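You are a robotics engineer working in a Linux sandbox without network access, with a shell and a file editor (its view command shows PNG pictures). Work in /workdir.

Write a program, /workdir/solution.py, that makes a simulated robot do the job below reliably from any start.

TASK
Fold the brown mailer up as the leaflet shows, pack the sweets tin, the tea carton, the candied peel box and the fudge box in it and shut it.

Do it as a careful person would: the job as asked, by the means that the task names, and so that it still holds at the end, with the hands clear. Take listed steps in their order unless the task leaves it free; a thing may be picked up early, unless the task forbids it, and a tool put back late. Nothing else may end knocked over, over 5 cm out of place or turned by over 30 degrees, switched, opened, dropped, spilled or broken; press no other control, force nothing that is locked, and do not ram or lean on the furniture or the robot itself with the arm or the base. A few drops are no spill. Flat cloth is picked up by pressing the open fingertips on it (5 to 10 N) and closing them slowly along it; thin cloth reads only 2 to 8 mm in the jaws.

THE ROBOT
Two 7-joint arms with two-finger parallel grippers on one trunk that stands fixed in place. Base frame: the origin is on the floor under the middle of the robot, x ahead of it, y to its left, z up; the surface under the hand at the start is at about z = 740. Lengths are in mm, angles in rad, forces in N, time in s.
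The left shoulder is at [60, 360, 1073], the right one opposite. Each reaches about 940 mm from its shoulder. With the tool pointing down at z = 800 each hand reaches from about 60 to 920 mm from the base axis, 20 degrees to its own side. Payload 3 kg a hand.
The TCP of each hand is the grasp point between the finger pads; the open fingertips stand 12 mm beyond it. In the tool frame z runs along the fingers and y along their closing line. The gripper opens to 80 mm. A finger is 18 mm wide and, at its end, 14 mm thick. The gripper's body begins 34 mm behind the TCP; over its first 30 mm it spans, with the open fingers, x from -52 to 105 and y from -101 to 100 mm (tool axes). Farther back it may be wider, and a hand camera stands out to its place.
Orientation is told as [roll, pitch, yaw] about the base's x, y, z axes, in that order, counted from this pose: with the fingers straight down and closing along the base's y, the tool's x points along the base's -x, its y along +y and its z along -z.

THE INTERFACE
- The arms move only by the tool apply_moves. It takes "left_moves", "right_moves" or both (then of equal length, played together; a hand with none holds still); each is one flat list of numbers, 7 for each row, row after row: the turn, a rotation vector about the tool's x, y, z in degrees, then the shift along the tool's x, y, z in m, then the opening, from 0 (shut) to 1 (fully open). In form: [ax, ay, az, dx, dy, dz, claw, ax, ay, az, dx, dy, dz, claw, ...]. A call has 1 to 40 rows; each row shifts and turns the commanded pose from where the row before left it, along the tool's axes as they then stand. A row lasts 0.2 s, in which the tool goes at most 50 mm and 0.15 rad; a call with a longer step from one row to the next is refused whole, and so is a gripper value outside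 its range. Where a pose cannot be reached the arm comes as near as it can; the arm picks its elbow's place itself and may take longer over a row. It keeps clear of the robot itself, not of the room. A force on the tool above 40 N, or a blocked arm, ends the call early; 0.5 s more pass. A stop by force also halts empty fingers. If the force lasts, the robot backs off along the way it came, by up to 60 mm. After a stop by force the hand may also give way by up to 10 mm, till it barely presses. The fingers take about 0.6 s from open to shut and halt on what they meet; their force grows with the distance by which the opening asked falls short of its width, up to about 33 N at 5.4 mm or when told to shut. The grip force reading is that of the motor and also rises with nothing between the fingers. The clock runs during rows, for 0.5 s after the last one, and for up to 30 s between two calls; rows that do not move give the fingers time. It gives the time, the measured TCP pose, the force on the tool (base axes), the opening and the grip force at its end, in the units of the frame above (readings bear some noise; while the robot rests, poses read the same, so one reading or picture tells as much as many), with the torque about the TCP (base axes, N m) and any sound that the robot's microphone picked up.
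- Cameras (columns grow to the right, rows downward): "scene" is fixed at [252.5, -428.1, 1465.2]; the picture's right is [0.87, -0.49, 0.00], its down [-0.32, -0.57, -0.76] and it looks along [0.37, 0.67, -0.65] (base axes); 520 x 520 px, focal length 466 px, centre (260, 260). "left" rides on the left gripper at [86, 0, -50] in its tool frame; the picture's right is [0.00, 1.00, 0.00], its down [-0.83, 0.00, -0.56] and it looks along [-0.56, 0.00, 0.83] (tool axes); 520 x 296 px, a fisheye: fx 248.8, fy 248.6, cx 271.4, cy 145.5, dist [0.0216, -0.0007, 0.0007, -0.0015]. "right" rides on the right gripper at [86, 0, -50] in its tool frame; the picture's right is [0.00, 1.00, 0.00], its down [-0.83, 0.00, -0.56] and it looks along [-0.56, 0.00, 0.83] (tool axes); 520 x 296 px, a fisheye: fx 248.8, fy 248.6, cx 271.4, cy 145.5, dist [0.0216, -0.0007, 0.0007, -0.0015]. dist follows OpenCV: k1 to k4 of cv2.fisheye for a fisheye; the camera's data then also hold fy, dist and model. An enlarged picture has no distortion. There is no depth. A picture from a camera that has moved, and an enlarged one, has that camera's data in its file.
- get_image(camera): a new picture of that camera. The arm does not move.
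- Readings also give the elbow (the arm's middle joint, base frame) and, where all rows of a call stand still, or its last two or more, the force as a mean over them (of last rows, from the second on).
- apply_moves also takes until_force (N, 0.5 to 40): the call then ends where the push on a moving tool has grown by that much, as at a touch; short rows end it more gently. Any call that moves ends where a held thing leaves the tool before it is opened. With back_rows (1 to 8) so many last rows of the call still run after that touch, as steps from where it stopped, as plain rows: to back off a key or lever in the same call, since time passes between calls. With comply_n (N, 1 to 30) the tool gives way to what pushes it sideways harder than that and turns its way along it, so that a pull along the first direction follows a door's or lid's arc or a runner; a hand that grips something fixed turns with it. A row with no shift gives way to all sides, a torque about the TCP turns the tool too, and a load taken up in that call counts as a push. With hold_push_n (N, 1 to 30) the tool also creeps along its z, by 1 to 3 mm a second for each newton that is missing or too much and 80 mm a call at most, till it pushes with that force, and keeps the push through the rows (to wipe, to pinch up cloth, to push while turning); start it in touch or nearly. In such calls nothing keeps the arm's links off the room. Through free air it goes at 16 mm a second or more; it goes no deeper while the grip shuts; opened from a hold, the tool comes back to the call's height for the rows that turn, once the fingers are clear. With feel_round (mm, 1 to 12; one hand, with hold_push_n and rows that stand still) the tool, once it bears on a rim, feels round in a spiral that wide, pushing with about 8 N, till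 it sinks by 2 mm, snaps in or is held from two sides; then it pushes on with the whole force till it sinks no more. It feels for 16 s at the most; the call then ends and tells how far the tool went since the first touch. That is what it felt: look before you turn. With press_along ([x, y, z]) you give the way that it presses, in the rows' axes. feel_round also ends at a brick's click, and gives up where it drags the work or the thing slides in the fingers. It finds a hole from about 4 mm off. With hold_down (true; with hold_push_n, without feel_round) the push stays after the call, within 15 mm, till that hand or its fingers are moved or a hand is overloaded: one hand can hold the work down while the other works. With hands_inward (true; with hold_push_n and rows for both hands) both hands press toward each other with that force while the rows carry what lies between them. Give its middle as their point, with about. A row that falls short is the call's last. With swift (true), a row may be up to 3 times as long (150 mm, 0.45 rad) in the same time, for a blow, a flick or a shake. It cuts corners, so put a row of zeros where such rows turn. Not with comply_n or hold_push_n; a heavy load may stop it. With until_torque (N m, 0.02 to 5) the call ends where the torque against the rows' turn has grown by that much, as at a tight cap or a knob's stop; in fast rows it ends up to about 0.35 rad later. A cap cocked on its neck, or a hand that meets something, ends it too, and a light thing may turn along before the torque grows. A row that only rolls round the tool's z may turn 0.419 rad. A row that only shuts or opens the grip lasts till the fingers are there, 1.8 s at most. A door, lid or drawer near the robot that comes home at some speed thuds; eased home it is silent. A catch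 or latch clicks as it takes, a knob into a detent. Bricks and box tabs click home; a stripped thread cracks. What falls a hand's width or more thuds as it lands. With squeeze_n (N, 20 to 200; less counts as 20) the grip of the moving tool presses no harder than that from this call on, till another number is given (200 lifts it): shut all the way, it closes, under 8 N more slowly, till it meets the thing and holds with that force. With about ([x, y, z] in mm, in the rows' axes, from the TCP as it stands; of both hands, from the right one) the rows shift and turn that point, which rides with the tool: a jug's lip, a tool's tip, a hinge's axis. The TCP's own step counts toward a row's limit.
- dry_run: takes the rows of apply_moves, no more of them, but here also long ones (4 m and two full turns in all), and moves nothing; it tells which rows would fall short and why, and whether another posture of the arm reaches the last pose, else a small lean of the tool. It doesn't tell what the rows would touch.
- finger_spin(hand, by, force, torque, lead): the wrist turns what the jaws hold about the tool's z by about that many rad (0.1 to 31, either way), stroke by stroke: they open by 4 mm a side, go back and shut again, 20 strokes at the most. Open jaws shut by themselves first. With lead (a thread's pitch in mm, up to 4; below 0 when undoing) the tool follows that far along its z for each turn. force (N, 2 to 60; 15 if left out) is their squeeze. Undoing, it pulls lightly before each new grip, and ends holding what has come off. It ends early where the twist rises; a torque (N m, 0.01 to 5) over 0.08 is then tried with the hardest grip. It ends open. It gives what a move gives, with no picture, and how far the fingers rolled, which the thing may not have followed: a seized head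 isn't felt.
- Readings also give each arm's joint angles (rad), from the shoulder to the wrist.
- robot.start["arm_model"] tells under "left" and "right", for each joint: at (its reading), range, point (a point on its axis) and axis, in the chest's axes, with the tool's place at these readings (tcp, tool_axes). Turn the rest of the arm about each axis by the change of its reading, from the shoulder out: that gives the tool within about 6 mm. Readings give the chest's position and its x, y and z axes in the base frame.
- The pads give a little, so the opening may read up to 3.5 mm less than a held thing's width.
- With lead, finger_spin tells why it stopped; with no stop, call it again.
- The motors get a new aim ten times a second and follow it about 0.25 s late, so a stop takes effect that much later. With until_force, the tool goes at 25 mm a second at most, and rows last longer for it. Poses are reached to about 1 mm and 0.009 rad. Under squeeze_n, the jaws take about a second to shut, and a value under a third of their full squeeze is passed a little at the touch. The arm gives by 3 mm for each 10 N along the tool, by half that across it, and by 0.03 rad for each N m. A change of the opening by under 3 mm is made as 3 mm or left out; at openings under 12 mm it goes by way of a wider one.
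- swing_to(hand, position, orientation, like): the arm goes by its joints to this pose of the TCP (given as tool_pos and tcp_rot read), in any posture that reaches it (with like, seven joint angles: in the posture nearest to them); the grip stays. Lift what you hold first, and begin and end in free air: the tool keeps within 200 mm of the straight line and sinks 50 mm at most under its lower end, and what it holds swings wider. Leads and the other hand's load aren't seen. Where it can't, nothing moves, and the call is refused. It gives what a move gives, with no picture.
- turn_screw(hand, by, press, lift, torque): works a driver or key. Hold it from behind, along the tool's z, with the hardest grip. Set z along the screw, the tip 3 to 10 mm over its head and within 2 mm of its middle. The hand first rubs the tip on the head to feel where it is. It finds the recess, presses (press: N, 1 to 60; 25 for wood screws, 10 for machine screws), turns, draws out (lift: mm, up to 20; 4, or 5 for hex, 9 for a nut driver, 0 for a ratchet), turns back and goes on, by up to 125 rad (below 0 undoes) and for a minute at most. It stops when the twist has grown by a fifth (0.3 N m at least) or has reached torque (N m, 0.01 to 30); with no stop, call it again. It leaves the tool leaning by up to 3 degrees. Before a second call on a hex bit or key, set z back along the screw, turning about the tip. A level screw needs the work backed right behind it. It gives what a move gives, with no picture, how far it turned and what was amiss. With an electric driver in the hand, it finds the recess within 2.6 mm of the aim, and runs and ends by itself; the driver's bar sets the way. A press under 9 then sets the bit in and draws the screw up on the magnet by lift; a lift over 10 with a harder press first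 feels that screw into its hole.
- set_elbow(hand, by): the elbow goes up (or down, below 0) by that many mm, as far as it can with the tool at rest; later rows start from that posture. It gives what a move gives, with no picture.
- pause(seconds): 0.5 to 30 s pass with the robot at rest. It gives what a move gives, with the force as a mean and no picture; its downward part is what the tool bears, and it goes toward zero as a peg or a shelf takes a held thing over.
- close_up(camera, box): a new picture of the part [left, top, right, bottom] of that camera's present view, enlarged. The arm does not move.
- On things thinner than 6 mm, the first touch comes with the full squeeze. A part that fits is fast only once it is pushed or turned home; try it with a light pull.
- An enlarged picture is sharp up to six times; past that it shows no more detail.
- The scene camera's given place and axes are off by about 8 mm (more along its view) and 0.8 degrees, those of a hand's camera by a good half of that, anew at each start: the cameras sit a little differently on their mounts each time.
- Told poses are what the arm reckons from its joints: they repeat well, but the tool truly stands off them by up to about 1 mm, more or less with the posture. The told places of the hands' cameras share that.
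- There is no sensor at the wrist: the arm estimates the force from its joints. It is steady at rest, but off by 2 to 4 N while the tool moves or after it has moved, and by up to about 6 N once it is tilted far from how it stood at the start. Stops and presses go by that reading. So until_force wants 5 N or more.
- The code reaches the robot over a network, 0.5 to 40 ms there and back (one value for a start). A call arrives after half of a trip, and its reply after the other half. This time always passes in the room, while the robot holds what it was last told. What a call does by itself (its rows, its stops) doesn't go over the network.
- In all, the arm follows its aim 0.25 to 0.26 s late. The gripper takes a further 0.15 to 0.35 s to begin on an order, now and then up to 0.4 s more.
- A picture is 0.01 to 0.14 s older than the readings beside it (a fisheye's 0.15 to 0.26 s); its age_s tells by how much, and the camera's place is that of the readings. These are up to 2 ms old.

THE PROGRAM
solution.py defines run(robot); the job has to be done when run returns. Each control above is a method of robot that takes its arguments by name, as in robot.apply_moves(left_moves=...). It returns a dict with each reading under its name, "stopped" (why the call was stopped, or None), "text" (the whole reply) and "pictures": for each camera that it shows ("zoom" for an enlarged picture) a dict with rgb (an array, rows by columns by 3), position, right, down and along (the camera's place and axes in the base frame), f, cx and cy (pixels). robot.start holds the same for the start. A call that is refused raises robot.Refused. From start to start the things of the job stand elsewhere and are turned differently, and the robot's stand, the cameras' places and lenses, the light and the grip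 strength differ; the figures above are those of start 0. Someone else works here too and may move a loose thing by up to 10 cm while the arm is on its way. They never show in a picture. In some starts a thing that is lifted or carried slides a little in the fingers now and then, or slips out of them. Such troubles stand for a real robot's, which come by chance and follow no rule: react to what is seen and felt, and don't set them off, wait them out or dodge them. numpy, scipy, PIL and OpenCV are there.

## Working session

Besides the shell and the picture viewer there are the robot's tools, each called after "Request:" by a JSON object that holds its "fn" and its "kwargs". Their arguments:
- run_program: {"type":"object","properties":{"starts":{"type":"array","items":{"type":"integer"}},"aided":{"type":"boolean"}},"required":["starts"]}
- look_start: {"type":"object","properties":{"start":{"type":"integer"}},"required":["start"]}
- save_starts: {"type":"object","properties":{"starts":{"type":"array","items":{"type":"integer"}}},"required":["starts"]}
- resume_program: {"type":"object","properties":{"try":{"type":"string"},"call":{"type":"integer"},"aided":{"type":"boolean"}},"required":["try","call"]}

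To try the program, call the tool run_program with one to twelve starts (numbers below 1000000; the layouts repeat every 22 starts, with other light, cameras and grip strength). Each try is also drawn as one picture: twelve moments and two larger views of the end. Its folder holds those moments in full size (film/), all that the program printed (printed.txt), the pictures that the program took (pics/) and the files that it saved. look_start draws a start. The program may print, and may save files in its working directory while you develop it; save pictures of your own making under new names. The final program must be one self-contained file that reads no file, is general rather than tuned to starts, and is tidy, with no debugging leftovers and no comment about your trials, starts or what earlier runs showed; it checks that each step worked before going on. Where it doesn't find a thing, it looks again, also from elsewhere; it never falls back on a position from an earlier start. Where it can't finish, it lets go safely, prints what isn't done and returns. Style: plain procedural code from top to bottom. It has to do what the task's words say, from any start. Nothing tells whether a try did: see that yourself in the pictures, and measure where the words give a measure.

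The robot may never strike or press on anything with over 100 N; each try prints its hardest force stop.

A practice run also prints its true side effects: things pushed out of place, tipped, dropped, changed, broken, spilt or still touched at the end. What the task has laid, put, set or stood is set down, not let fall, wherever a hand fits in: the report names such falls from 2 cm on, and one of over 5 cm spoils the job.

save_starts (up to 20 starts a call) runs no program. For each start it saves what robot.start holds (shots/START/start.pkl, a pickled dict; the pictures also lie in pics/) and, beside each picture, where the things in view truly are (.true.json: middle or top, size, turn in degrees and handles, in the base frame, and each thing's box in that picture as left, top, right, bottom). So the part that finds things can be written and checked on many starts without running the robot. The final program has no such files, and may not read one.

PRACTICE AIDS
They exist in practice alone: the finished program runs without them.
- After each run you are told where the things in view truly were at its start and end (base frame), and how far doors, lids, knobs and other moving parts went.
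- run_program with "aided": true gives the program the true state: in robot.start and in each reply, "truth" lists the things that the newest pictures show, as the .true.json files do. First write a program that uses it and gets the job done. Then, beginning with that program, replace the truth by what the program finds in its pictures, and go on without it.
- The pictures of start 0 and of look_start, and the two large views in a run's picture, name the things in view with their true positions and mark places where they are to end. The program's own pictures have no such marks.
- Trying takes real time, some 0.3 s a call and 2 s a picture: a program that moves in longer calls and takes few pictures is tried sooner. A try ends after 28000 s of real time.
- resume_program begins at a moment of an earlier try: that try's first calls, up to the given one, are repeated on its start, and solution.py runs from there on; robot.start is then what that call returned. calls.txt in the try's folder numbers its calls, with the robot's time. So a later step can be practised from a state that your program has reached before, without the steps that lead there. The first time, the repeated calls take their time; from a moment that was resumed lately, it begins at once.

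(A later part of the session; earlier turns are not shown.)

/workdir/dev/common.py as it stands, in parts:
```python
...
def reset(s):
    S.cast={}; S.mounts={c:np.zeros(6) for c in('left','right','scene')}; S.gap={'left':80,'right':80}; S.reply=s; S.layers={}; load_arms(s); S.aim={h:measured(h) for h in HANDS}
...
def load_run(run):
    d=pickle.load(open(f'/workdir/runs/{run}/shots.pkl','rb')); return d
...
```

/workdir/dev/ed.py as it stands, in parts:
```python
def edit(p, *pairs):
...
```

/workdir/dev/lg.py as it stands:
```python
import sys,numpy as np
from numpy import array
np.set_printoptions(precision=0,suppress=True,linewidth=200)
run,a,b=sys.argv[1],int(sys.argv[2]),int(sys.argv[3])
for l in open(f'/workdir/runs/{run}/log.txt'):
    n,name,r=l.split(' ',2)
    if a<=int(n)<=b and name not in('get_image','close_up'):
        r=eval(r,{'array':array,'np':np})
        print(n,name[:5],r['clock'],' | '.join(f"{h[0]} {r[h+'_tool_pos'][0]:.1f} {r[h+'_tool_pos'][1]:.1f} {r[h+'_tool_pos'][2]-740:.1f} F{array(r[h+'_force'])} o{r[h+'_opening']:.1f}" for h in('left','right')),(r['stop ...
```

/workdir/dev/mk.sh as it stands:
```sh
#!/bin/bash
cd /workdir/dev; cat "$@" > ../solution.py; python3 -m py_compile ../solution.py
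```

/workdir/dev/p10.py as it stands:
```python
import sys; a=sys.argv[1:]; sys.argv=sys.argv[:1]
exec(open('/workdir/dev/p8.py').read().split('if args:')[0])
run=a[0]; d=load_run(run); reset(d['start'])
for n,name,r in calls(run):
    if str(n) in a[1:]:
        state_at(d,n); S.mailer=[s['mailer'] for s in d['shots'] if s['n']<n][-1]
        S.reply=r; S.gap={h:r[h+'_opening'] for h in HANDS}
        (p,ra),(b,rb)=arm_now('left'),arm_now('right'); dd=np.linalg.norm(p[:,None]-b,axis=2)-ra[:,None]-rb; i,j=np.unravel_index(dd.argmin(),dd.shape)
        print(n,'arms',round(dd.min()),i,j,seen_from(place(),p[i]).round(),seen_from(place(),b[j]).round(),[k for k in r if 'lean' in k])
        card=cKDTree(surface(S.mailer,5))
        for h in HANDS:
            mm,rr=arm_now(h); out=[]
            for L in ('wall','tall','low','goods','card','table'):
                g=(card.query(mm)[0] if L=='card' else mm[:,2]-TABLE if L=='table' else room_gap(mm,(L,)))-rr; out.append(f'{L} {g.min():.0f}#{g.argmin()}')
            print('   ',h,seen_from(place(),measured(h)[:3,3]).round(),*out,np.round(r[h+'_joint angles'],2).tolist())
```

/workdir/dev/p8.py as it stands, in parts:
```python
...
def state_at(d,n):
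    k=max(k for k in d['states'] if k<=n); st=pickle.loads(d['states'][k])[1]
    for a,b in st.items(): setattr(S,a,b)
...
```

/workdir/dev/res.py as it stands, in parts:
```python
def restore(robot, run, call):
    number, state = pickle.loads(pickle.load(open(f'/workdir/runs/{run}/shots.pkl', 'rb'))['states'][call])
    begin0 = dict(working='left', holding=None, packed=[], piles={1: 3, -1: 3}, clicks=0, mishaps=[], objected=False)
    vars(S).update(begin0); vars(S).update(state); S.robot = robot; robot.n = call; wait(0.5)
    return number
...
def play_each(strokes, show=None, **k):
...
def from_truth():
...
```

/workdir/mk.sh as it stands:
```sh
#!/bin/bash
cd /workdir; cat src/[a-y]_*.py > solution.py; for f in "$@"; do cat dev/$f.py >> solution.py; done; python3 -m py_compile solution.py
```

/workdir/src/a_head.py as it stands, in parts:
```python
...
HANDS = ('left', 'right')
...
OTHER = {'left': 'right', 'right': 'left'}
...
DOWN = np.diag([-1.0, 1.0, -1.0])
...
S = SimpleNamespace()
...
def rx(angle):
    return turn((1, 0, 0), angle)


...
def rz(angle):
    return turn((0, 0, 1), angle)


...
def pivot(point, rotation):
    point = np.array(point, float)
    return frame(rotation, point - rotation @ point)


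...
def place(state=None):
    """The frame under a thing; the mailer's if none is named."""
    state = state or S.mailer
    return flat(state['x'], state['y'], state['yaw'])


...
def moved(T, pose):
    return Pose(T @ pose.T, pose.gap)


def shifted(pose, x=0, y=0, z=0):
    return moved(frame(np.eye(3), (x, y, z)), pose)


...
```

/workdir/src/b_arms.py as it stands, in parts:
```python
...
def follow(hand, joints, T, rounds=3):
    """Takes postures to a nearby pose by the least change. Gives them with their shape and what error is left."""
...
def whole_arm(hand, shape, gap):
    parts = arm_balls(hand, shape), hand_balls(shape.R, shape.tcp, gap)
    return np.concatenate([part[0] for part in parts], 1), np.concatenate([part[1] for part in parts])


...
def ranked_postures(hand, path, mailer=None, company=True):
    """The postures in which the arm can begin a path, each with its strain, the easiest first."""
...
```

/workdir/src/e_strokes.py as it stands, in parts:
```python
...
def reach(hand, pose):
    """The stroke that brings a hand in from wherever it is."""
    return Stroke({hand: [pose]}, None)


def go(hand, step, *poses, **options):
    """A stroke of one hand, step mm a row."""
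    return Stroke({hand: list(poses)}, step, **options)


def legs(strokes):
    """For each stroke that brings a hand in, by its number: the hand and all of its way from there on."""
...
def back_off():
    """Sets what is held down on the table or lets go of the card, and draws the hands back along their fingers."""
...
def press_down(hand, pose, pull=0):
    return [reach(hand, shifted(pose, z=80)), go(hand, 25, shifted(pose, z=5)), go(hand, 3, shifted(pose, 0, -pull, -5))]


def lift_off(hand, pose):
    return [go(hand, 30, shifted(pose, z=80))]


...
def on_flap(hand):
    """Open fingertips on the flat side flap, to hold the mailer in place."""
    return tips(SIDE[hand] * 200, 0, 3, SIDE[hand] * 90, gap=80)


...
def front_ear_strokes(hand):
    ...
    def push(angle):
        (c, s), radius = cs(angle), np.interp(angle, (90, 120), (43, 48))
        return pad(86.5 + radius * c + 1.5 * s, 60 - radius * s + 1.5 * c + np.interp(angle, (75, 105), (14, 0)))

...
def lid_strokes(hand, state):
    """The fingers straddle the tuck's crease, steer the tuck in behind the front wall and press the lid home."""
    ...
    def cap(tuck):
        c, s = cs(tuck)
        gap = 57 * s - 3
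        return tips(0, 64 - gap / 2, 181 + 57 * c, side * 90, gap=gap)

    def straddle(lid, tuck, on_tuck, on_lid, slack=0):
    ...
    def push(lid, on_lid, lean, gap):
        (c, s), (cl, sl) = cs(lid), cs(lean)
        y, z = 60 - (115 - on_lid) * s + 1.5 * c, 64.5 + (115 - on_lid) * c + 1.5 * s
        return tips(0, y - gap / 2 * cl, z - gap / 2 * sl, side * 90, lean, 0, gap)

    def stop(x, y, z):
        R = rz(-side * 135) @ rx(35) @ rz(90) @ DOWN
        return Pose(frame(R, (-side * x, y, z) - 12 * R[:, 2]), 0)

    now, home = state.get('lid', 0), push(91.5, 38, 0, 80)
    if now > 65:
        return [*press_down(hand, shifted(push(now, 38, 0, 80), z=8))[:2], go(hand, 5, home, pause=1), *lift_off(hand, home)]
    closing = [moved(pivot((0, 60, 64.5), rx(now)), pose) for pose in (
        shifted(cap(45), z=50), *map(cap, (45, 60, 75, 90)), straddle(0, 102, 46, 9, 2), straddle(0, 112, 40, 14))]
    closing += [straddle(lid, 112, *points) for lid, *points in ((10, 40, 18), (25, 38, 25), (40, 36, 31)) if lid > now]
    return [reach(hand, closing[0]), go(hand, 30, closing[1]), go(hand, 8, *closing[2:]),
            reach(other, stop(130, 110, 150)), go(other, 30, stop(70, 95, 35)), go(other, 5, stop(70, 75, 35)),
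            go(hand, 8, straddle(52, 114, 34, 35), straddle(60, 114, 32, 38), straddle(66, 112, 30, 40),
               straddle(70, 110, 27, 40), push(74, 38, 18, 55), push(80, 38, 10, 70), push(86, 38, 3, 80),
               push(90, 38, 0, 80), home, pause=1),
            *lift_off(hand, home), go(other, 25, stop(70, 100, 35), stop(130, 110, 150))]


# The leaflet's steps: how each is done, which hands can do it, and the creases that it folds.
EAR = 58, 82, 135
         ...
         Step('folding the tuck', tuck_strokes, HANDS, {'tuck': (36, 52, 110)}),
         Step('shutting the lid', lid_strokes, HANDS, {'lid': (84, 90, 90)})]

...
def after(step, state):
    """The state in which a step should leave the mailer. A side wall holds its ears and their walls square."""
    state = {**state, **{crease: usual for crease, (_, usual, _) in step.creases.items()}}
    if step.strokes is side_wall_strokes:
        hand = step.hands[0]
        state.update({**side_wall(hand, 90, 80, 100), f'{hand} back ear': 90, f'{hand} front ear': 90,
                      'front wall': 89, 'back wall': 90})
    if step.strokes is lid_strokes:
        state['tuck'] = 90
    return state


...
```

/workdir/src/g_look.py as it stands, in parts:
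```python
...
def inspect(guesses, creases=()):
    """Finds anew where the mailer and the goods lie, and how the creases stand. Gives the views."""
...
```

```bash
cd /workdir && cat dev/p8.py | head -60; cat dev/res.py; cat dev/fake.py
```

```text
import sys; args=sys.argv[1:]; sys.argv=sys.argv[:1]; __name__='x'
exec(open('/workdir/dev/p2.py').read())
from numpy import array
def calls(run):
    for l in open(f'/workdir/runs/{run}/log.txt'):
        n,name,r=l.split(' ',2)
        if name not in('get_image','close_up'): yield int(n),name,eval(r,{'array':array,'np':np})
def state_at(d,n):
    k=max(k for k in d['states'] if k<=n); st=pickle.loads(d['states'][k])[1]
    for a,b in st.items(): setattr(S,a,b)
if args:
  run=args[0]; ns=list(map(int,args[1:]))
  d=load_run(run); V=views_of(d,d['shots'][:5]); state_at(d,ns[0])
  print('table',S.table[:3,3],heading(S.table))
  ims=[ortho(v,S.table,*MAP) for v in V]
  im=np.full((*S.free.shape,3),200,np.uint8); im[:75]=120
  for k,c in (('wall',(255,0,0)),('tall',(255,0,255)),('low',(0,0,255)),('goods',(0,160,0))): im[S.layers[k][1]==0]=c
  m=footprint(S.mailer,S.table,*MAP); im[(m>0)&(cv2.erode(m,np.ones((3,3)))==0)]=0
  for n,name,r in calls(run):
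    if n in ns:
        S.reply=r; S.gap={h:r[h+'_opening'] for h in HANDS}
        (a,ra),(b,rb)=arm_now('left'),arm_now('right'); dd=np.linalg.norm(a[:,None]-b,axis=2)-ra[:,None]-rb
        print(n,'arms',round(dd.min()),np.unravel_index(dd.argmin(),dd.shape),[k for k in r if 'lean' in k])
        for h in HANDS:
            mm,rr=arm_now(h)
            for L in ('wall','tall'):
                g=room_gap(mm,(L,))-rr; print('  ',h,L,int(g.min()),int(g.argmin()),mm[g.argmin()])
            for p,q in zip(seen_from(S.table,mm),rr): cv2.circle(im,(int((p[1]-MAP[1][0])/4),int((p[0]-MAP[0][0])/4)),int(q/4),(0,0,0),1)
  save([im]+ims,3)

def restore(robot, run, call):
    number, state = pickle.loads(pickle.load(open(f'/workdir/runs/{run}/shots.pkl', 'rb'))['states'][call])
    begin0 = dict(working='left', holding=None, packed=[], piles={1: 3, -1: 3}, clicks=0, mishaps=[], objected=False)
    vars(S).update(begin0); vars(S).update(state); S.robot = robot; robot.n = call; wait(0.5)
    return number
def ab(name): return ''.join(w[0] for w in name.split())
def st(tag='', cams=CAMERAS, only=None):
    S.robot.fresh = {}
    for c in cams: S.robot.get_image(camera=c)
    T = S.robot.fresh; s = f"[{tag} {S.robot.n}]"
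    for h in HANDS:
        M = within(measured(h)); p = M[:3, 3] + 12 * M[:3, 2]
        if p[2] < 235: s += f" {h[0]}{p.round().astype(int)} F{np.round(place()[:3,:3].T @ S.reply[h+'_force']).astype(int)} o{S.reply[h+'_opening']:.1f} |"
    for k, v in T.items():
        c = k[13:].replace('lid wing', 'wing').replace('tuck flap', 'tuck')
        if 'now' in v and c in PANELS and abs(v['now']) > 1.5 and (not only or any(o in c for o in only)): s += f" {ab(c)}={v['now']:.0f}"
    if 'brown mailer' in T:
        t = T['brown mailer']; d = seen_from(place(), t['centre']); s += f" M({d[0]:.1f},{d[1]:.1f},{wrap(t['yaw'] - S.mailer['yaw']):.1f})" + (f" tilt {t['tilt']}" if t['tilt'] else '')
    print(' '.join(s.split()), S.reply.get('heard') or '')
def play_each(strokes, show=None, **k):
    ways = legs(strokes)
    for i, stroke in enumerate(strokes):
        try:
            if not stroke.step: stage(*ways[i], True)
            elif stroke.till_click and S.clicks > 1: continue
            else: perform(stroke)
        except Trouble as t:
            st(f'{i} trouble', **k); raise
        if show is None or i in show: st(i, **k)
def from_truth():
    S.robot.fresh = {}
    for c in CAMERAS: S.robot.get_image(camera=c)
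    T = S.robot.fresh; t = T['brown mailer']
    S.mailer = dict(S.mailer, x=t['centre'][0], y=t['centre'][1], yaw=t['yaw'])
    for k, v in T.items():
        c = k[13:].replace('lid wing', 'wing').replace('tuck flap', 'tuck')
        if 'now' in v and c in PANELS: S.mailer[c] = v['now']
    S.aim = {h: measured(h) for h in HANDS}; S.gap = {h: S.reply[h + '_opening'] for h in HANDS}
"""Offline stand-in: kinematics only; the pictures of the survey are real, later looks are believed."""
import sys; args=sys.argv[1:]; sys.argv=sys.argv[:1]; __name__='x'
exec(open('/workdir/dev/p2.py').read())
class Fake:
    class Refused(Exception): pass
    def __init__(s,start): s.start=start; s.r={k:v for k,v in start.items()}; s.n=0; s.t=0; s.worst={}; s.T={}
    def set(s,h,T,q):
        q,shape,e=follow(h,np.array([q]),T,4); s.T[h]=T
        s.r[h+'_joint angles']=q[0].tolist(); s.r[h+'_tool_pos']=(T[:3,3] if e[0]<0.005 else shape.tcp[0]).tolist(); s.r[h+'_tcp_rot']=Rotation.from_matrix(T[:3,:3]@DOWN).as_euler('xyz').tolist()
    def watch(s):
        if 'wall' not in S.layers: return
        keep=S.reply; S.reply=s.r; (a,ra),(b,rb)=arm_now('left'),arm_now('right'); S.reply=keep
        for k,v in (('arms',(np.linalg.norm(a[:,None]-b,axis=2)-ra[:,None]-rb).min()),('wall',(room_gap(a,['wall'])-ra).min()),('tall',min((room_gap(a,['tall'])-ra).min(),(room_gap(b,['tall'])-rb).min()))):
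            s.worst[k]=min(s.worst.get(k,999),round(v))
    def out(s,**k): s.n+=1; s.r={**s.r,'stopped':None,'heard':'click click','clock':s.t,**k}; return s.r
    def apply_moves(s,until_force=None,**rows):
        rows={k[:-6]:np.reshape(v,(-1,7)) for k,v in rows.items()}; T={h:S.aim[h].copy() for h in rows}; s.r=dict(s.r)
        for i in range(len(next(iter(rows.values())))):
            for h,R in rows.items():
                r=R[i]; assert np.linalg.norm(r[3:6])<=0.0501 and np.linalg.norm(r[:3])<=8.6,r
                T[h]=T[h]@frame(Rotation.from_rotvec(r[:3],degrees=True).as_matrix(),r[3:6]*1000); s.set(h,T[h],s.r[h+'_joint angles']); s.r[h+'_opening']=80*r[6]
                if r[6]==0 and getattr(s,'width',0): s.r[h+'_opening']=s.width
            s.t+=0.2; s.watch()
        s.t+=0.6; return s.out()
    def swing_to(s,hand,position,orientation,like):
        s.r=dict(s.r); q0=np.array(s.r[hand+'_joint angles'])
        for q in np.linspace(q0,like,12): s.r[hand+'_joint angles']=q.tolist(); s.watch()
        s.set(hand,frame(Rotation.from_euler('xyz',orientation).as_matrix()@DOWN,position),like); s.t+=2.5; return s.out()
    def pause(s,seconds): s.t+=seconds+0.5; return s.out()
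    def get_image(s,camera): return dict(pictures={camera:s.start['pictures'][camera]})
    def close_up(s,camera,box): return dict(pictures={'zoom':s.start['pictures'][camera]})
_perform,_fold,_put_in,_relocate,_draw=perform,fold,put_in,relocate,draw_nearer
def perform(stroke): _perform(stroke._replace(holds=None))
_locate,_find=locate,find_goods
def fold(k):
    S.robot.worst={}; t=time.time(); print(f' {k}:',end=''); _fold(k); w=S.robot.worst
    print(' '.join(f'{a}={v}' for a,v in w.items() if v<30),end=';',flush=True)
def relocate(st,way):
    v=_relocate(st,way); print(spot(S.mailer).round().astype(int).tolist(),end=''); return v
def put_in(name,hand,*a):
    S.robot.width=GOODS[name][0][1]-1.5; print(f' put {name[:3]} {hand[0]}',end='')
    try: _put_in(name,hand,*a)
    finally: S.robot.width=0
def draw_nearer(name,hand,*a): print(f' draw {name[:3]} {hand[0]}',spot(a[-1])[:2].round().astype(int).tolist(),end=''); _draw(name,hand,*a)
for i in map(int,args):
    locate,find_goods=_locate,_find
    run_=os.path.basename(sorted(glob.glob(f'/workdir/runs/07[2-9]_start{i}')+glob.glob(f'/workdir/runs/09[0-9]_start{i}')+glob.glob(f'/workdir/runs/085_start{i}'))[0]); d=load_run(run_)
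    V=views_of(d,d['shots'][:5]); robot=Fake(d['start']); cast=S.cast; begin(robot); S.cast=cast
    S.mailer=search(V[:3],'mailer',flat(0,0,0),((100,1050),(-750,750),6))[0][0]
    S.mailer=fit(V[:3], S.mailer, dict(x=30, y=30, yaw=10), (30, 20, 12, 6, 3), CAMERAS)[0]
    look_round(); S.mailer,q=fit(V,S.mailer,dict(x=10,y=10,yaw=3),(8,5,3,2,2),CAMERAS); S.table=find_table(V); map_room(V)
    def locate(views,guesses,creases=()): S.mailer=guesses[0]; return 0.7
    def find_goods(*a,**k): map_goods(); return True
    map_uncovered=lambda v: None; held_offset=lambda *a: 0
    print('START',i,end=''); t0=time.time()
    try:
        uncover(V)
        for k in range(len(STEPS)): fold(k)
    except Trouble as t: print('STOPPED',t)
    print(f' calls {robot.n} clock {robot.t:.0f} cpu {time.time()-t0:.0f}')
```

```bash
cd /workdir && cat dev/p2.py | head -30; ./mk.sh tail0; cat > dev/p13.py <<'E'
import sys; a=sys.argv[1:]; sys.argv=sys.argv[:1]
exec(open('/workdir/dev/p8.py').read().split('if args:')[0])
def along(hand,path):
    q=ranked_postures(hand,path,None,False)[0]; out=[]; j=q[1]
    for pose in path:
        (j,),shape,_=follow(hand,j[None],place()@pose.T,6); m,r=whole_arm(hand,shape,pose.gap); out.append((m[0],r))
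    return q[0],out
for run in a:
    d=load_run(run); reset(d['start']); k=max(d['states']); state_at(d,k); S.reply=d['start']; S.gap={h:80 for h in HANDS}
    S.mailer=d['shots'][[i for i,s in enumerate(d['shots']) if s['n']>k][0]]['mailer']
    for hand in HANDS:
        st=lid_strokes(hand,S.mailer); L=legs(st); (h1,p1),(h2,p2)=L.values()
        if h1!=hand: h1,p1,h2,p2=h2,p2,h1,p1
        c1,A=along(h1,p1); c2,B=along(h2,p2); b,rb=B[2]
        g=[]
        for p,ra in A:
            dd=np.linalg.norm(p[:,None]-b,axis=2)-ra[:,None]-rb; g.append((round(dd.min()),*map(int,np.unravel_index(dd.argmin(),dd.shape))))
        print(run,hand,round(c1,1),round(c2,1),[x[0] for x in g],min(g))
E
python3 dev/p13.py 092_start0 092_start8 092_start13
```

```text
exec(open('/workdir/dev/common.py').read())
def setup(i):
    import glob
    run=os.path.basename(sorted(glob.glob(f'/workdir/runs/07[2-9]_start{i}'))[0])
    d=load_run(run); V=views_of(d,d['shots'][:5])
    S.mailer=search(V[:3],'mailer',flat(0,0,0),((100,1050),(-750,750),6))[0][0]
    S.mailer=fit(V[:3], S.mailer, dict(x=30, y=30, yaw=10), (30, 20, 12, 6, 3), CAMERAS)[0]
    S.mailer,q=fit(V,S.mailer,dict(x=10,y=10,yaw=3),(8,5,3,2,2),CAMERAS)
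    S.table=find_table(V); map_room(V); S.working, S.holding, S.packed, S.piles, S.mishaps = 'left', None, [], {1: 3, -1: 3}, []; return V
def picture(states):
    im=np.full((*S.free.shape,3),200,np.uint8); im[:75]=120
    for k,c in (('wall',(255,0,0)),('tall',(255,0,255)),('low',(0,0,255)),('goods',(0,160,0))): im[S.layers[k][1]==0]=c
    for st,c in zip(states,[(120,80,30),(255,255,0),(0,255,255),(255,255,255),(0,0,0),(255,128,0),(128,0,255),(0,100,100)]):
        m=footprint(st,S.table,*MAP); im[(m>0)&(cv2.erode(m,np.ones((3,3)))==0)]=c
    return im[40:230,100:]
if __name__=='__main__':
  ims=[]
  for i in map(int,sys.argv[1:]):
    setup(i); sts=[S.mailer]; t0=time.time()
    p,c=spot_at_edge(); print(i,spot(S.mailer),'edge',p,round(c,1),round(time.time()-t0)); S.mailer=put(S.mailer,p); sts.append(S.mailer)
    for k,step in enumerate(STEPS):
        ah=outlook(k); cost=sum(easiest_way(s,st)[0]+(in_the_way(spot(st),outline(st),8) if k else 0) for s,st,b in ah if b)
        if 0<k and cost>2.5:
            t0=time.time(); p,c=spot_for(k); S.mailer=put(S.mailer,p); sts.append(S.mailer)
            print(f'   {step.name}: {cost:.1f} -> slide',p,f'{c:.1f} ({time.time()-t0:.0f}s)',f'{easiest_way(step,S.mailer)[0]:.1f}')
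        elif cost>1: print(f'   {step.name}: {cost:.1f}')
        if not step.creases:
            t0=time.time()
            left=list(GOODS)
            for _ in range(9):
092_start0 left 0.1 0.0 [48, 25, 25, 25, 26, 21, 19, 19, 26, 41, 59, 68, 71, 69, 69, 63, 57, 53, 53, 52] (19, 26, 7)
092_start0 right 0.0 0.0 [-24, -33, -34, -33, -37, -34, -31, -35, -16, 1, 21, 27, 31, 33, 34, 26, 10, 5, 5, -3] (-37, 27, 6)
092_start8 left 0.0 0.0 [39, 16, 16, 17, 15, 9, 7, 10, 20, 37, 57, 65, 70, 69, 69, 63, 57, 53, 53, 48] (7, 26, 7)
092_start8 right 0.0 0.0 [3, 8, 9, 5, 0, -7, -10, -2, 7, 27, 49, 59, 65, 68, 69, 63, 53, 50, 51, 27] (-10, 27, 7)
092_start13 left 0.0 0.0 [30, 15, 16, 17, 10, 3, 1, 4, 16, 36, 54, 62, 67, 69, 69, 63, 57, 53, 53, 41] (1, 26, 7)
092_start13 right 0.0 0.0 [12, 8, 5, 4, 3, -5, -8, -2, 15, 34, 50, 59, 65, 68, 69, 63, 57, 53, 53, 45] (-8, 27, 7)
```

```bash
cd /workdir && cat runs/092_start16/printed.txt | cut -c1-220; cat runs/092_start16/looks.txt | cut -c1-230 | tail -22; python3 dev/lg.py 092_start16 204 231
```

```text
[11] survey (589.9,-348.1,-165.1)   | off -1.1,-0.6,-0.1 {'swe': (841, -138, 43), 'tea': (869, -41, -46), 'can': (749, -10, 72), 'fud': (843, -250, -36)}
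[33] q0.79 [ 592. -344. -163.]   | off -1.3,-0.7,-0.1
--0@33 While going to look: the left hand has no clear way to its next place.
[55] q0.77 [ 524. -267. -134.]   | off -1.1,-0.4,0.6
[80] q0.74 85    | off -0.8,1.1,-0.2
--1@80 [96] q0.64 [ 530. -311.  -62.]   | off 1.5,1.2,0.5
[118] q0.68 19    | off 2.1,-1.7,0.9 tilt 18
--2@118 [134] q0.73 [ 533. -269. -118.]   | off -0.7,-1.9,0.5 tilt 19
[157] q0.74 78    | off -0.6,1.0,0.1
--3@157    STOP 174 apply_moves stopped in row 10 (right hand): the force on the tool passed its limit at 40 N (the readin
While folding the left ears in: stopped in row 10 (right hand): the force on the tool passed its limit at 40 N (the readings are from after the stop).
[184] q0.72 73 12    | off -0.6,0.4,-0.0
[204] q0.75 73 80    | off -0.9,0.6,-0.0
--4@204 [231] q0.74 78 69    | off -0.7,0.6,0.5
--5@231 [267] q0.70 90  c2  | off -0.9,0.8,0.3
--6@267 [284] q0.67 [ 581. -268.  -73.]   | off 0.8,2.1,0.5
While rolling the right side wall over: the right fingers stand 4.6 mm apart.
[316] q0.60 12    | off -0.1,2.3,0.5 rwt!20
While rolling the right side wall over: the right fingers stand 4.6 mm apart.
[348] q0.59 7    | off -0.1,1.4,0.7 rwt!20
While rolling the right side wall over: the right fingers stand 4.5 mm apart.
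[380] q0.65 13    | off 0.4,2.7,-0.1 rwt!21
While rolling the right side wall over: the right fingers stand 0.0 mm apart.
[411] q0.64 14    | off 0.5,2.1,-0.3 rwt!21
Stopped, as rolling the right side wall over did not work. Not done: rolling the right side wall over, packing the goods, folding the left wing, folding the right wing, folding the tuck, shutting the lid.
real 1693 cpu 90 clock 683.6
2 [123 t=204] q0.64 (530.6,-309.1,-62.5) fw=84 lfe=-13 rfe=-14 bw=18 c0  | off 0.8,-0.8,0.5 tilt 18
3 [134 t=219] q0.73 (532.7,-268.5,-117.5) fw=84 lfe=-13 rfe=-13 bw=19 c0  | off -0.7,-1.9,0.5 tilt 19
2 [138 t=223] q0.75 (533.3,-267.0,-117.6) fw=87 lfe=-12 rfe=-14 bw=18 c0  | off -2.3,-2.0,0.4 tilt 19
3 [157 t=262] q0.74 (529.2,-267.0,-118.9) fw=85 lfe=-14 rfe=-14 bw=78 c0  | off -0.6,1.0,0.1
2 [162 t=270] q0.81 (528.6,-265.8,-119.0) fw=85 lfe=-14 rfe=-14 bw=78 c0  | off -1.3,-0.1,-0.0
3 [184 t=304] q0.72 (540.7,-284.8,-124.0) fw=86 lfe=12 rfe=-14 bw=72 lbe=73 l=-3 c0  | off -0.6,0.4,-0.0
2 [188 t=312] q0.76 (540.3,-284.4,-124.2) fw=86 lfe=12 rfe=-13 bw=72 lbe=74 l=-3 c0  | off -0.7,-0.1,-0.2
3 [204 t=337] q0.75 (541.0,-284.6,-124.0) fw=82 lfe=80 rfe=-13 bw=71 lbe=73 c0  | off -0.9,0.6,-0.0
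2 [208 t=347] q0.75 (542.2,-283.8,-124.2) fw=82 lfe=80 rfe=-14 bw=71 lbe=73 c0  | off -2.2,1.1,-0.2
3 [231 t=388] q0.74 (561.9,-270.7,-122.5) fw=84 lfe=79 rfe=69 bw=70 lbe=73 rbe=78 l=-3 c0  | off -0.7,0.6,0.5
2 [236 t=399] q0.69 (560.7,-270.6,-122.9) fw=84 lfe=78 rfe=68 bw=68 lbe=74 rbe=78 c0  | off -0.1,-0.5,0.1
3 [267 t=452] q0.70 (559.2,-268.7,-121.7) fw=88 lfe=90 rfe=68 bw=90 lbe=90 rbe=77 low=90 lwt=80 liw=100 c2  | off -0.9,0.8,0.3
2 [272 t=466] q0.71 (559.3,-267.7,-121.7) fw=88 lfe=90 rfe=67 bw=88 lbe=90 rbe=76 low=90 lwt=80 liw=100 c0  | off -1.8,0.4,0.3
3 [284 t=480] q0.67 (581.2,-268.2,-72.5) fw=88 lfe=90 rfe=68 bw=90 lbe=90 rbe=77 low=90 lwt=80 liw=100 c0  | off 0.8,2.1,0.5
2 [289 t=486] q0.71 (581.5,-269.1,-73.1) fw=90 lfe=90 rfe=69 bw=90 lbe=90 rbe=77 low=90 lwt=80 liw=100 c0  | off 1.8,2.1,-0.1
3 [316 t=528] q0.60 (575.1,-271.3,-72.5) fw=88 lfe=90 rfe=67 bw=90 lbe=90 rbe=78 low=90 lwt=80 liw=100 row=12 c0  | off -0.1,2.3,0.5 rwt!20
2 [321 t=536] q0.64 (576.9,-272.2,-72.9) fw=88 lfe=90 rfe=68 bw=91 lbe=90 rbe=79 low=90 lwt=80 liw=100 row=13 c0  | off 1.4,3.7,0.1 rwt!20
3 [348 t=579] q0.59 (566.3,-273.5,-72.3) fw=88 lfe=90 rfe=68 bw=90 lbe=90 rbe=79 low=90 lwt=80 liw=100 row=7 c0  | off -0.1,1.4,0.7 rwt!20
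2 [353 t=587] q0.67 (568.0,-275.1,-72.9) fw=89 lfe=90 rfe=69 bw=90 lbe=90 rbe=80 low=90 lwt=80 liw=100 row=13 c0  | off 1.9,2.5,0.1 rwt!20
3 [380 t=629] q0.65 (561.7,-276.5,-72.1) fw=88 lfe=90 rfe=65 bw=92 lbe=90 rbe=80 l=-4 low=90 lwt=80 liw=100 row=13 c0  | off 0.4,2.7,-0.1 rwt!21
2 [385 t=636] q0.69 (562.5,-277.4,-72.5) fw=88 lfe=90 rfe=65 bw=90 lbe=90 rbe=80 low=90 lwt=80 liw=100 row=14 c0  | off 1.4,3.2,-0.5 rwt!21
3 [411 t=678] q0.64 (560.2,-276.9,-72.3) fw=88 lfe=90 rfe=60 bw=93 lbe=90 rbe=80 l=-4 low=90 lwt=80 liw=100 row=14 c0  | off 0.5,2.1,-0.3 rwt!21
205 swing 345.7 l 652.8 -118.7 95.3 F[ 1. -2.  3.] o80.0 | r 383.1 -447.0 271.7 F[-1.  2. -3.] o80.0  
206 pause 346.7 l 652.7 -118.7 95.2 F[ 1. -2.  3.] o80.0 | r 383.3 -446.9 271.7 F[-1.  2. -3.] o80.0  
209 apply 348.0 l 652.5 -119.2 21.3 F[-0.  0.  1.] o80.0 | r 383.1 -446.9 271.8 F[-1.  2. -2.] o80.0  
210 apply 349.3 l 653.5 -119.4 15.0 F[-4.  3. 10.] o80.0 | r 383.0 -446.8 271.8 F[-0.  2. -2.] o80.0  
211 swing 351.4 l 653.6 -119.4 15.0 F[-3.  1. 10.] o80.0 | r 487.4 -455.5 236.3 F[-0.  1. -0.] o80.0  
212 apply 352.5 l 653.6 -119.4 15.0 F[-2.  2. 11.] o80.0 | r 487.7 -454.6 157.1 F[1. 0. 1.] o80.0  
213 apply 353.6 l 653.7 -119.4 15.0 F[-2.  0.  9.] o80.0 | r 509.5 -423.8 86.6 F[ 2.  0. -2.] o80.0  
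214 apply 354.9 l 653.7 -119.4 15.0 F[-2.  1. 10.] o80.0 | r 521.2 -405.8 46.5 F[-1.  1. -0.] o80.0  
215 apply 359.1 l 653.8 -119.4 15.0 F[-2.  1. 10.] o80.0 | r 532.8 -312.7 59.0 F[0. 0. 0.] o80.0  
216 pause 363.6 l 653.8 -119.4 15.0 F[-2.  2. 10.] o80.0 | r 532.8 -312.7 59.1 F[ 0.  0. -0.] o80.0  
217 apply 365.5 l 653.9 -119.4 15.0 F[-2.  4. 11.] o80.0 | r 466.2 -367.5 113.4 F[ 0. -0. -1.] o80.0  
218 swing 367.7 l 653.9 -119.4 15.0 F[-1.  2.  9.] o80.0 | r 367.8 -317.9 108.7 F[1. 2. 0.] o80.0  
219 apply 369.4 l 653.9 -119.4 15.0 F[-2.  2. 10.] o80.0 | r 368.0 -317.6 107.9 F[1. 2. 0.] o0.0  
220 apply 370.5 l 654.0 -119.4 15.0 F[-2.  0.  9.] o80.0 | r 385.3 -315.0 40.7 F[ 1.  1. -1.] o0.0  
221 apply 374.4 l 654.7 -118.7 15.1 F[1. 2. 8.] o80.0 | r 441.9 -298.6 34.0 F[ 0.  0. -1.] o79.8  
222 pause 379.0 l 654.7 -118.7 15.1 F[1. 2. 8.] o80.0 | r 441.9 -298.7 34.0 F[-0.  0. -1.] o79.8  
223 apply 381.1 l 654.7 -118.7 15.1 F[1. 2. 8.] o80.0 | r 398.2 -343.5 101.2 F[ 2. -0. -1.] o79.8  
224 apply 382.2 l 652.7 -118.7 94.2 F[-1.  1.  0.] o80.0 | r 398.6 -343.6 101.2 F[ 2. -0. -1.] o79.8  
225 swing 383.7 l 632.3 -78.1 270.8 F[-1. -1. -0.] o80.0 | r 398.6 -343.3 101.2 F[ 2. -0. -0.] o79.8  
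226 apply 385.1 l 632.4 -78.3 270.9 F[-1.  0.  0.] o80.0 | r 398.0 -343.2 182.0 F[ 1.  2. -0.] o79.8  
227 swing 386.6 l 632.7 -78.1 271.8 F[-2.  1. -1.] o80.0 | r 383.4 -447.4 271.7 F[ 0.  3. -2.] o79.8  
228 pause 387.6 l 632.7 -78.1 271.8 F[-2.  1. -1.] o80.0 | r 383.6 -446.9 271.6 F[ 0.  2. -2.] o79.8  
```

View /workdir/runs/092_start16/film.png

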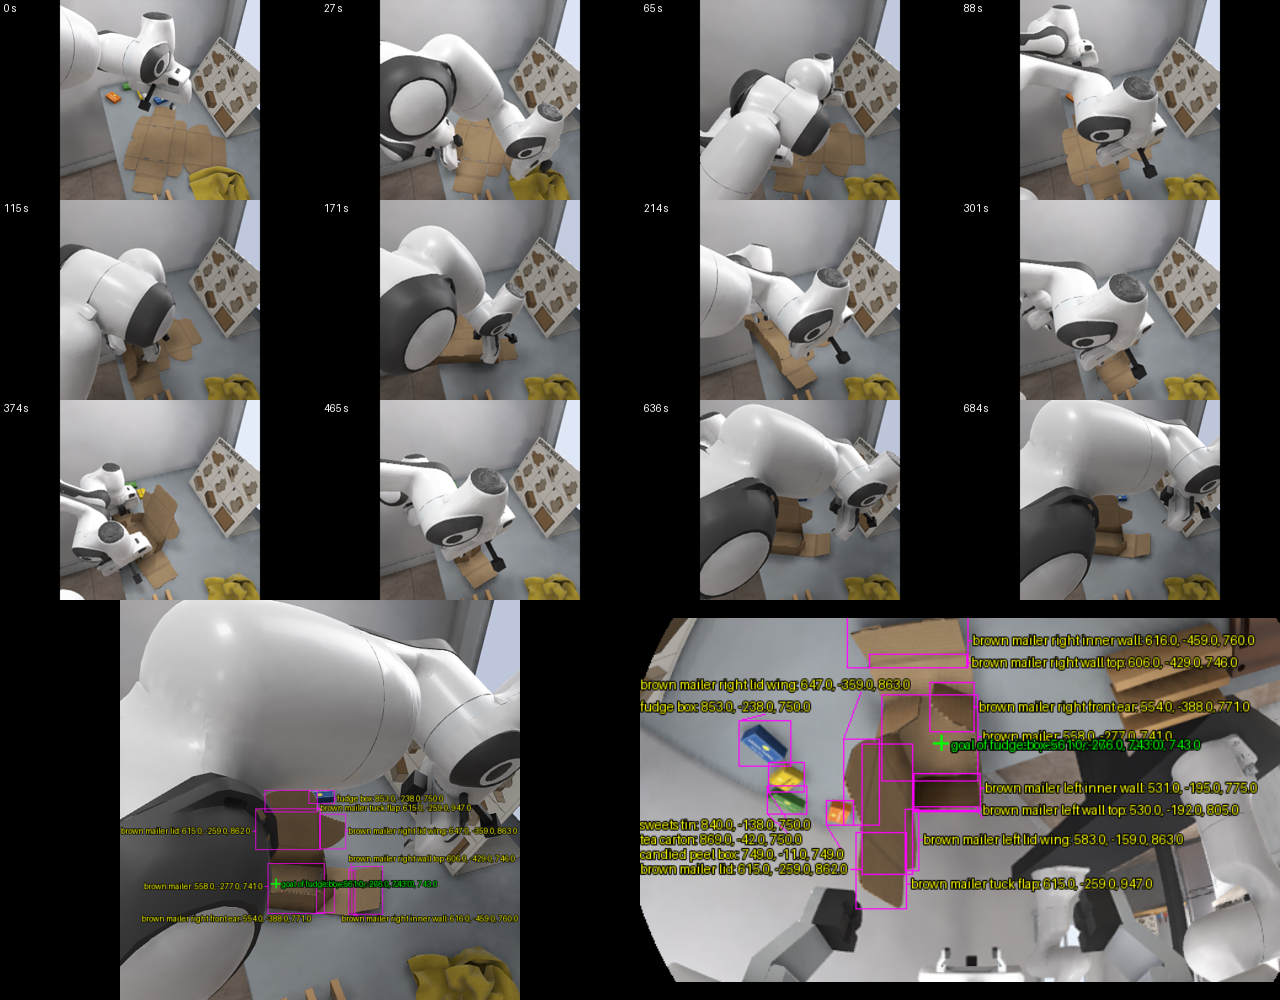

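```bash
cd /workdir && python3 dev/lg.py 092_start16 157 181; python3 dev/p10.py 092_start16 173 174 220 221; grep -E "^(174|221) " runs/092_start16/log.txt
```

```text
158 swing 267.4 l 600.1 -52.5 271.6 F[-3.  0.  2.] o79.5 | r 432.0 -442.0 175.3 F[ 1.  1. -0.] o80.0  
159 apply 268.7 l 600.2 -52.7 271.5 F[-2. -1. -0.] o79.5 | r 432.1 -442.2 95.2 F[ 1.  0. -0.] o80.0  
160 pause 269.7 l 600.0 -52.7 271.5 F[-3.  0. -1.] o79.5 | r 432.1 -441.8 94.9 F[ 1.  0. -0.] o80.0  
163 apply 271.1 l 599.7 -52.5 271.8 F[-2.  0.  1.] o79.5 | r 432.1 -441.9 20.4 F[-0. -1.  0.] o80.0  
164 apply 272.4 l 599.7 -52.4 271.8 F[-2. -1.  1.] o79.5 | r 432.4 -442.1 15.0 F[-2. -0. 16.] o80.0  
165 swing 274.2 l 656.7 -141.7 156.4 F[ 2.  0. -1.] o79.5 | r 432.4 -442.1 15.0 F[-2.  0. 15.] o80.0  
166 apply 275.3 l 638.3 -175.1 86.1 F[ 1. -2.  1.] o79.5 | r 432.4 -442.1 15.0 F[-2. -0. 15.] o80.0  
167 apply 276.6 l 628.2 -194.5 46.2 F[-0. -2.  1.] o79.5 | r 432.4 -442.1 15.0 F[-2. -0. 16.] o80.0  
168 apply 280.7 l 550.8 -246.8 59.0 F[-2.  1.  0.] o79.6 | r 432.6 -442.1 15.0 F[-1. -0. 15.] o80.0  
169 pause 285.2 l 550.8 -246.9 59.5 F[-2.  1.  0.] o79.5 | r 432.6 -442.1 15.0 F[-2. -0. 16.] o80.0  
170 apply 287.3 l 569.5 -162.0 113.9 F[1. 0. 2.] o79.5 | r 432.7 -442.1 15.0 F[-1. -1. 15.] o80.0  
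171 swing 289.1 l 480.0 -98.5 108.7 F[-1. -1.  2.] o79.5 | r 432.7 -442.1 15.0 F[-2. -0. 16.] o80.0  
172 apply 291.1 l 479.7 -98.1 108.9 F[-2. -1.  1.] o0.0 | r 432.7 -442.1 15.0 F[-1. -0. 15.] o80.0  
173 apply 292.2 l 485.2 -114.8 40.4 F[0. 0. 2.] o0.0 | r 432.7 -442.1 15.0 F[-1.  0. 15.] o80.0  
174 apply 294.5 l 530.4 -114.0 37.7 F[-1.  0.  2.] o80.0 | r 433.1 -442.1 15.3 F[ 1. -1. -1.] o80.0 stopped in row 10 (right hand) 
175 apply 295.4 l 530.5 -113.8 37.5 F[-1.  1.  2.] o80.0 | r 433.2 -442.1 15.2 F[ 1. -1. -1.] o80.0  
176 apply 296.8 l 526.4 -100.0 95.3 F[ 1.  1. -0.] o80.0 | r 433.4 -441.9 15.3 F[ 1. -0. -1.] o80.0  
177 apply 298.1 l 526.4 -100.2 94.9 F[-0.  1.  1.] o80.0 | r 432.8 -442.6 75.1 F[ 1.  0. -2.] o80.0  
178 apply 299.4 l 526.2 -99.6 95.1 F[-0.  0.  2.] o80.0 | r 432.8 -442.0 154.5 F[ 1.  2. -0.] o80.0  
179 swing 301.1 l 526.2 -99.8 95.2 F[0. 0. 2.] o80.0 | r 386.1 -442.0 271.7 F[ 1.  1. -0.] o80.0  
180 swing 302.9 l 601.0 -53.2 272.1 F[-1. -2. -1.] o80.0 | r 386.2 -442.2 271.6 F[ 1.  0. -0.] o80.0  
181 pause 304.0 l 601.9 -52.9 271.7 F[-1. -2. -0.] o80.0 | r 386.3 -442.2 271.6 F[ 1.  0. -0.] o80.0  
173 arms 215 26 26 [-100. -100.  183.] [164. -35. 149.] []
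    left [-112. -112.   40.] wall 156#1 tall 230#0 low 230#0 goods 178#23 card 18#12 table 27#9 [0.36, 0.74, 0.43, 1.98, -0.52, 0.29, -0.92]
    right [200.   0.  15.] wall 230#0 tall 230#0 low 3#23 goods 230#0 card 2#11 table 3#11 [-0.44, 0.37, 0.11, 2.7, -0.48, 0.08, -0.92]
174 arms 226 25 26 [-105.  -84.  107.] [164. -34. 150.] []
    left [-134.  -73.   38.] wall 140#1 tall 230#0 low 230#0 goods 135#23 card 21#17 table 18#9 [0.31, 0.82, 0.45, 1.85, -0.5, 0.37, -1.0]
    right [200.   1.  15.] wall 230#0 tall 230#0 low 3#23 goods 230#0 card 2#11 table 3#9 [-0.44, 0.37, 0.12, 2.7, -0.48, 0.09, -0.92]
220 arms 92 6 7 [-142. -171.  256.] [  40. -173.  257.] []
    left [-200.    1.   15.] wall 160#23 tall 227#22 low 230#0 goods 36#23 card 1#9 table 3#11 [0.58, 1.14, 0.16, 1.1, -0.18, 0.92, -1.41]
    right [ 112. -112.   41.] wall 230#0 tall 230#0 low 15#23 goods 230#0 card 16#10 table 28#11 [-1.48, -0.66, 2.04, 2.79, 2.02, 0.5, -2.24]
221 arms 50 7 7 [-146.  -97.  222.] [  -3. -148.  247.] []
    left [-201.    1.   15.] wall 160#23 tall 227#22 low 230#0 goods 37#23 card 2#9 table 3#9 [0.58, 1.14, 0.16, 1.09, -0.18, 0.92, -1.41]
    right [ 67. -74.  34.] wall 230#0 tall 230#0 low 38#23 goods 230#0 card 8#17 table 14#11 [-1.6, -0.75, 2.1, 2.63, 1.9, 0.53, -2.12]
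174 apply_moves {'stopped': 'stopped in row 10 (right hand): the force on the tool passed its limit at 40 N (the readings are from after the stop); the commanded pose is now the measured one', 'clock': 294.5, 'left_tool_pos': [530.4, -114.0, 777.7], 'left_tcp_rot': [0.171, -0.173, -2.073], 'left_force': [-1.1, 0.5, 2.3], 'left_ft_torque': [-0.06, 0.03, -0.09], 'left_opening': 80.0, 'left_gripper_force': 0.1, 'left_joint angles': [0.314, 0.82, 0.452, 1.852, -0.496, 0.368, -1.005], 'left_elbow': [317.0, 239.0, 1233.9], 'right_tool_pos': [433.1, -442.1, 755.3], 'right_tcp_rot': [0.002, -0.002, 1.054], 'right_force': [1.2, -0.9, -0.7], 'right_ft_torque': [0.14, 0.25, 0.02], 'right_opening': 80.0, 'right_gripper_force': 0.1, 'right_joint angles': [-0.442, 0.367, 0.115, 2.7, -0.475, 0.087, -0.916], 'right_elbow': [236.1, -432.9, 1337.9], "left joints allow a turn about the tool's z of": [2.967, -4.014], 'chest position': [-0.2, -0.1, 1073.0], 'chest axes': [[1.0, 0.0001, 0.0002], [-0.0001, 1.0, 0.0], [-0.0002, 0.0, 1.0]], 'stops so far': '1, the hardest at 40 N', 'stopped in row 10 (right hand)': 'the force on the tool passed its limit at 40 N (the readings are from after the stop); the commanded pose is now the measured one'}
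221 apply_moves {'stopped': None, 'clock': 374.4, 'left_tool_pos': [654.7, -118.7, 755.1], 'left_tcp_rot': [0.002, 0.003, -2.162], 'left_force': [1.4, 2.2, 7.8], 'left_ft_torque': [0.02, 0.19, -0.11], 'left_opening': 80.0, 'left_gripper_force': 0.1, 'left_joint angles': [0.579, 1.141, 0.157, 1.094, -0.183, 0.918, -1.407], 'left_elbow': [322.0, 172.9, 1131.0], 'right_tool_pos': [441.9, -298.6, 774.0], 'right_tcp_rot': [-0.176, -0.174, 0.975], 'right_force': [0.1, 0.1, -1.0], 'right_ft_torque': [0.09, 0.1, 0.1], 'right_opening': 79.8, 'right_gripper_force': 0.4, 'right_joint angles': [-1.599, -0.749, 2.105, 2.634, 1.897, 0.529, -2.119], 'right_elbow': [138.2, -115.9, 1276.2], "right joints allow a turn about the tool's z of": [4.538, -1.745], 'chest position': [-0.1, 0.1, 1072.8], 'chest axes': [[1.0, 0.0, 0.0001], [0.0, 1.0, 0.0], [-0.0001, 0.0, 1.0]], 'stops so far': '1, the hardest at 40 N'}
```

```bash
cd /workdir && cat > dev/q2.py <<'E'
import glob,re,numpy as np,sys
for f in sorted(glob.glob('/workdir/runs/0[89]*_start*/looks.txt')+glob.glob('/workdir/runs/1*_start*/looks.txt')):
    rows=[]
    for l in open(f):
        m=re.match(r'(\d+) \[(\d+) t=\d+\] q\S+ \(([-\d.]+),([-\d.]+),([-\d.]+)\) (.*?) ?c\d',l)
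        if m: rows.append((int(m[1]),int(m[2]),np.array([float(m[i]) for i in (3,4,5)]),{k:float(v) for k,v in (t.split('=') for t in m[6].split())}))
    full=[r for r in rows if r[0]>2]; out=[]
    for a,b in zip(full,full[1:]):
        for s in 'lr':
            if b[3].get(s+'fe',0)-a[3].get(s+'fe',0)>15 and 'low' not in b[3] and b[3].get('bw',0)>50 or (b[3].get(s+'be',0)-a[3].get(s+'be',0)>25 and 'low' not in b[3]):
                d=b[2]-a[2]; c,sn=np.cos(np.radians(a[2][2])),np.sin(np.radians(a[2][2]))
                out.append(f"{s}@{b[1]} d({c*d[0]+sn*d[1]:.0f},{-sn*d[0]+c*d[1]:.0f},{d[2]:.0f}) fw{b[3].get('fw'):.0f} fe{b[3].get(s+'fe',0):.0f} be{b[3].get(s+'be',0):.0f}")
    if out: print(f.split('/')[-2],' | '.join(out))
E
python3 dev/q2.py
```

```text
088_start12 l@165 d(1,3,-1) fw81 fe83 be71 | r@206 d(-7,16,4) fw75 fe92 be76
088_start13 l@185 d(-0,6,-2) fw79 fe87 be79 | r@228 d(-0,0,0) fw83 fe84 be75
088_start7 l@150 d(1,12,-3) fw76 fe87 be76 | r@175 d(1,3,0) fw80 fe81 be77
091_start13 l@252 d(-0,6,-2) fw78 fe87 be78 | r@295 d(0,1,0) fw83 fe84 be76
091_start3 l@146 d(0,7,-2) fw78 fe74 be77 | r@171 d(-1,3,1) fw80 fe84 be74
091_start6 l@146 d(1,7,-2) fw79 fe85 be77 | r@171 d(-0,2,0) fw81 fe82 be76
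092_start0 l@143 d(-0,5,-1) fw80 fe82 be77 | r@168 d(-0,2,0) fw82 fe83 be77
092_start13 l@189 d(-0,6,-2) fw80 fe84 be78 | r@214 d(-1,6,1) fw80 fe85 be76
092_start16 l@184 d(10,19,-5) fw86 fe12 be73 | l@204 d(-0,0,0) fw82 fe80 be73 | r@231 d(-23,10,2) fw84 fe69 be78
092_start8 l@146 d(1,8,-2) fw78 fe84 be75 | r@171 d(-2,11,3) fw77 fe89 be76
```

```bash
cd /workdir && python3 - <<'E'
import sys; sys.path.insert(0,'dev'); from ed import edit
edit('src/e_strokes.py',
(("    now, home = state.get('lid', 0), push(91.5, 38, 0, 80)","# The leaflet's steps"),
"""    now, home = state.get('lid', 0), push(91.5, 38, 0, 80)
    if now > 65:
        return [*press_down(hand, shifted(push(now, 38, 0, 80), z=8))[:2], go(hand, 5, home, pause=1), *lift_off(hand, home)]
    over, *bending = (moved(pivot((0, 60, 64.5), rx(now)), pose) for pose in (
        shifted(cap(45), z=50), *map(cap, (45, 60, 75, 90)), straddle(0, 102, 46, 9, 2), straddle(0, 112, 40, 14)))
    closing = [straddle(*values) for values in (
        (20, 112, 39, 22), (30, 112, 37, 27), (40, 112, 36, 31), (52, 114, 34, 35), (60, 114, 32, 38), (66, 112, 30, 40),
        (70, 110, 27, 40)) if values[0] > now] + [push(74, 38, 18, 55), push(80, 38, 10, 70), push(86, 38, 3, 80), home]
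    taking = [reach(hand, over), go(hand, 30, bending[0]), go(hand, 8, *bending[1:], closing[0])]
    backing = [reach(other, stop(130, 110, 150)), go(other, 30, stop(70, 98, 40)), go(other, 5, stop(70, 75, 40))]
    return [*(taking + backing if now < 20 else backing + taking), go(hand, 8, *closing[1:], pause=1),
            *lift_off(hand, home), go(other, 25, stop(70, 100, 40), stop(130, 110, 150))]


"""),
("R = rz(-side * 135) @ rx(35) @ rz(90) @ DOWN","R = rz(-side * 135) @ rx(38) @ rz(90) @ DOWN"),
("{'lid': (84, 90, 90)}","{'lid': (83, 90, 90), 'tuck': (72, 90, 99)}"),
("""    if step.strokes is lid_strokes:
        state['tuck'] = 90
""",""),
("    if step.strokes is side_wall_strokes:\n        states +=","    if step.strokes is side_wall_strokes and S.clicks < 2:\n        states +="),
)
E
cat dev/ed.py; sed -n '/now, home = /,/^EAR/p' src/e_strokes.py
cat > dev/s_ear.py <<'E'

def main(robot):
    restore(robot, '092_start16', 157)
    from_truth()
    for hand in HANDS:
        other = OTHER[hand]
        strokes = press_down(other, on_flap(other)); fe = front_ear_strokes(hand)
        fine = [go(hand, 12, p, pause=0.5) for p in fe[2].paths[hand]]
        try: play_each(strokes + fe[:2] + fine + fe[3:] + lift_off(other, on_flap(other)), show=range(4, 18), cams=(hand,), only=(hand + ' front', 'front wall', 'outer'))
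        except Trouble as t: print(t); back_off()
        inspect([S.mailer], {f'{hand} front ear': EAR})
E
./mk.sh tail0 res s_ear
```

```text
def edit(p, *pairs):
    p='/workdir/'+p; s=open(p).read()
    for a,b in pairs:
        if isinstance(a,tuple):
            i=s.index(a[0]); j=s.index(a[1],i) if a[1] else len(s); s=s[:i]+b+s[j:]
        else:
            assert a in s,(p,a); s=s.replace(a,b)
    open(p,'w').write(s)
    now, home = state.get('lid', 0), push(91.5, 38, 0, 80)
    if now > 65:
        return [*press_down(hand, shifted(push(now, 38, 0, 80), z=8))[:2], go(hand, 5, home, pause=1), *lift_off(hand, home)]
    over, *bending = (moved(pivot((0, 60, 64.5), rx(now)), pose) for pose in (
        shifted(cap(45), z=50), *map(cap, (45, 60, 75, 90)), straddle(0, 102, 46, 9, 2), straddle(0, 112, 40, 14)))
    closing = [straddle(*values) for values in (
        (20, 112, 39, 22), (30, 112, 37, 27), (40, 112, 36, 31), (52, 114, 34, 35), (60, 114, 32, 38), (66, 112, 30, 40),
        (70, 110, 27, 40)) if values[0] > now] + [push(74, 38, 18, 55), push(80, 38, 10, 70), push(86, 38, 3, 80), home]
    taking = [reach(hand, over), go(hand, 30, bending[0]), go(hand, 8, *bending[1:], closing[0])]
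    backing = [reach(other, stop(130, 110, 150)), go(other, 30, stop(70, 98, 40)), go(other, 5, stop(70, 75, 40))]
    return [*(taking + backing if now < 20 else backing + taking), go(hand, 8, *closing[1:], pause=1),
            *lift_off(hand, home), go(other, 25, stop(70, 100, 40), stop(130, 110, 150))]


# The leaflet's steps: how each is done, which hands can do it, and the creases that it folds.
EAR = 58, 82, 135
```

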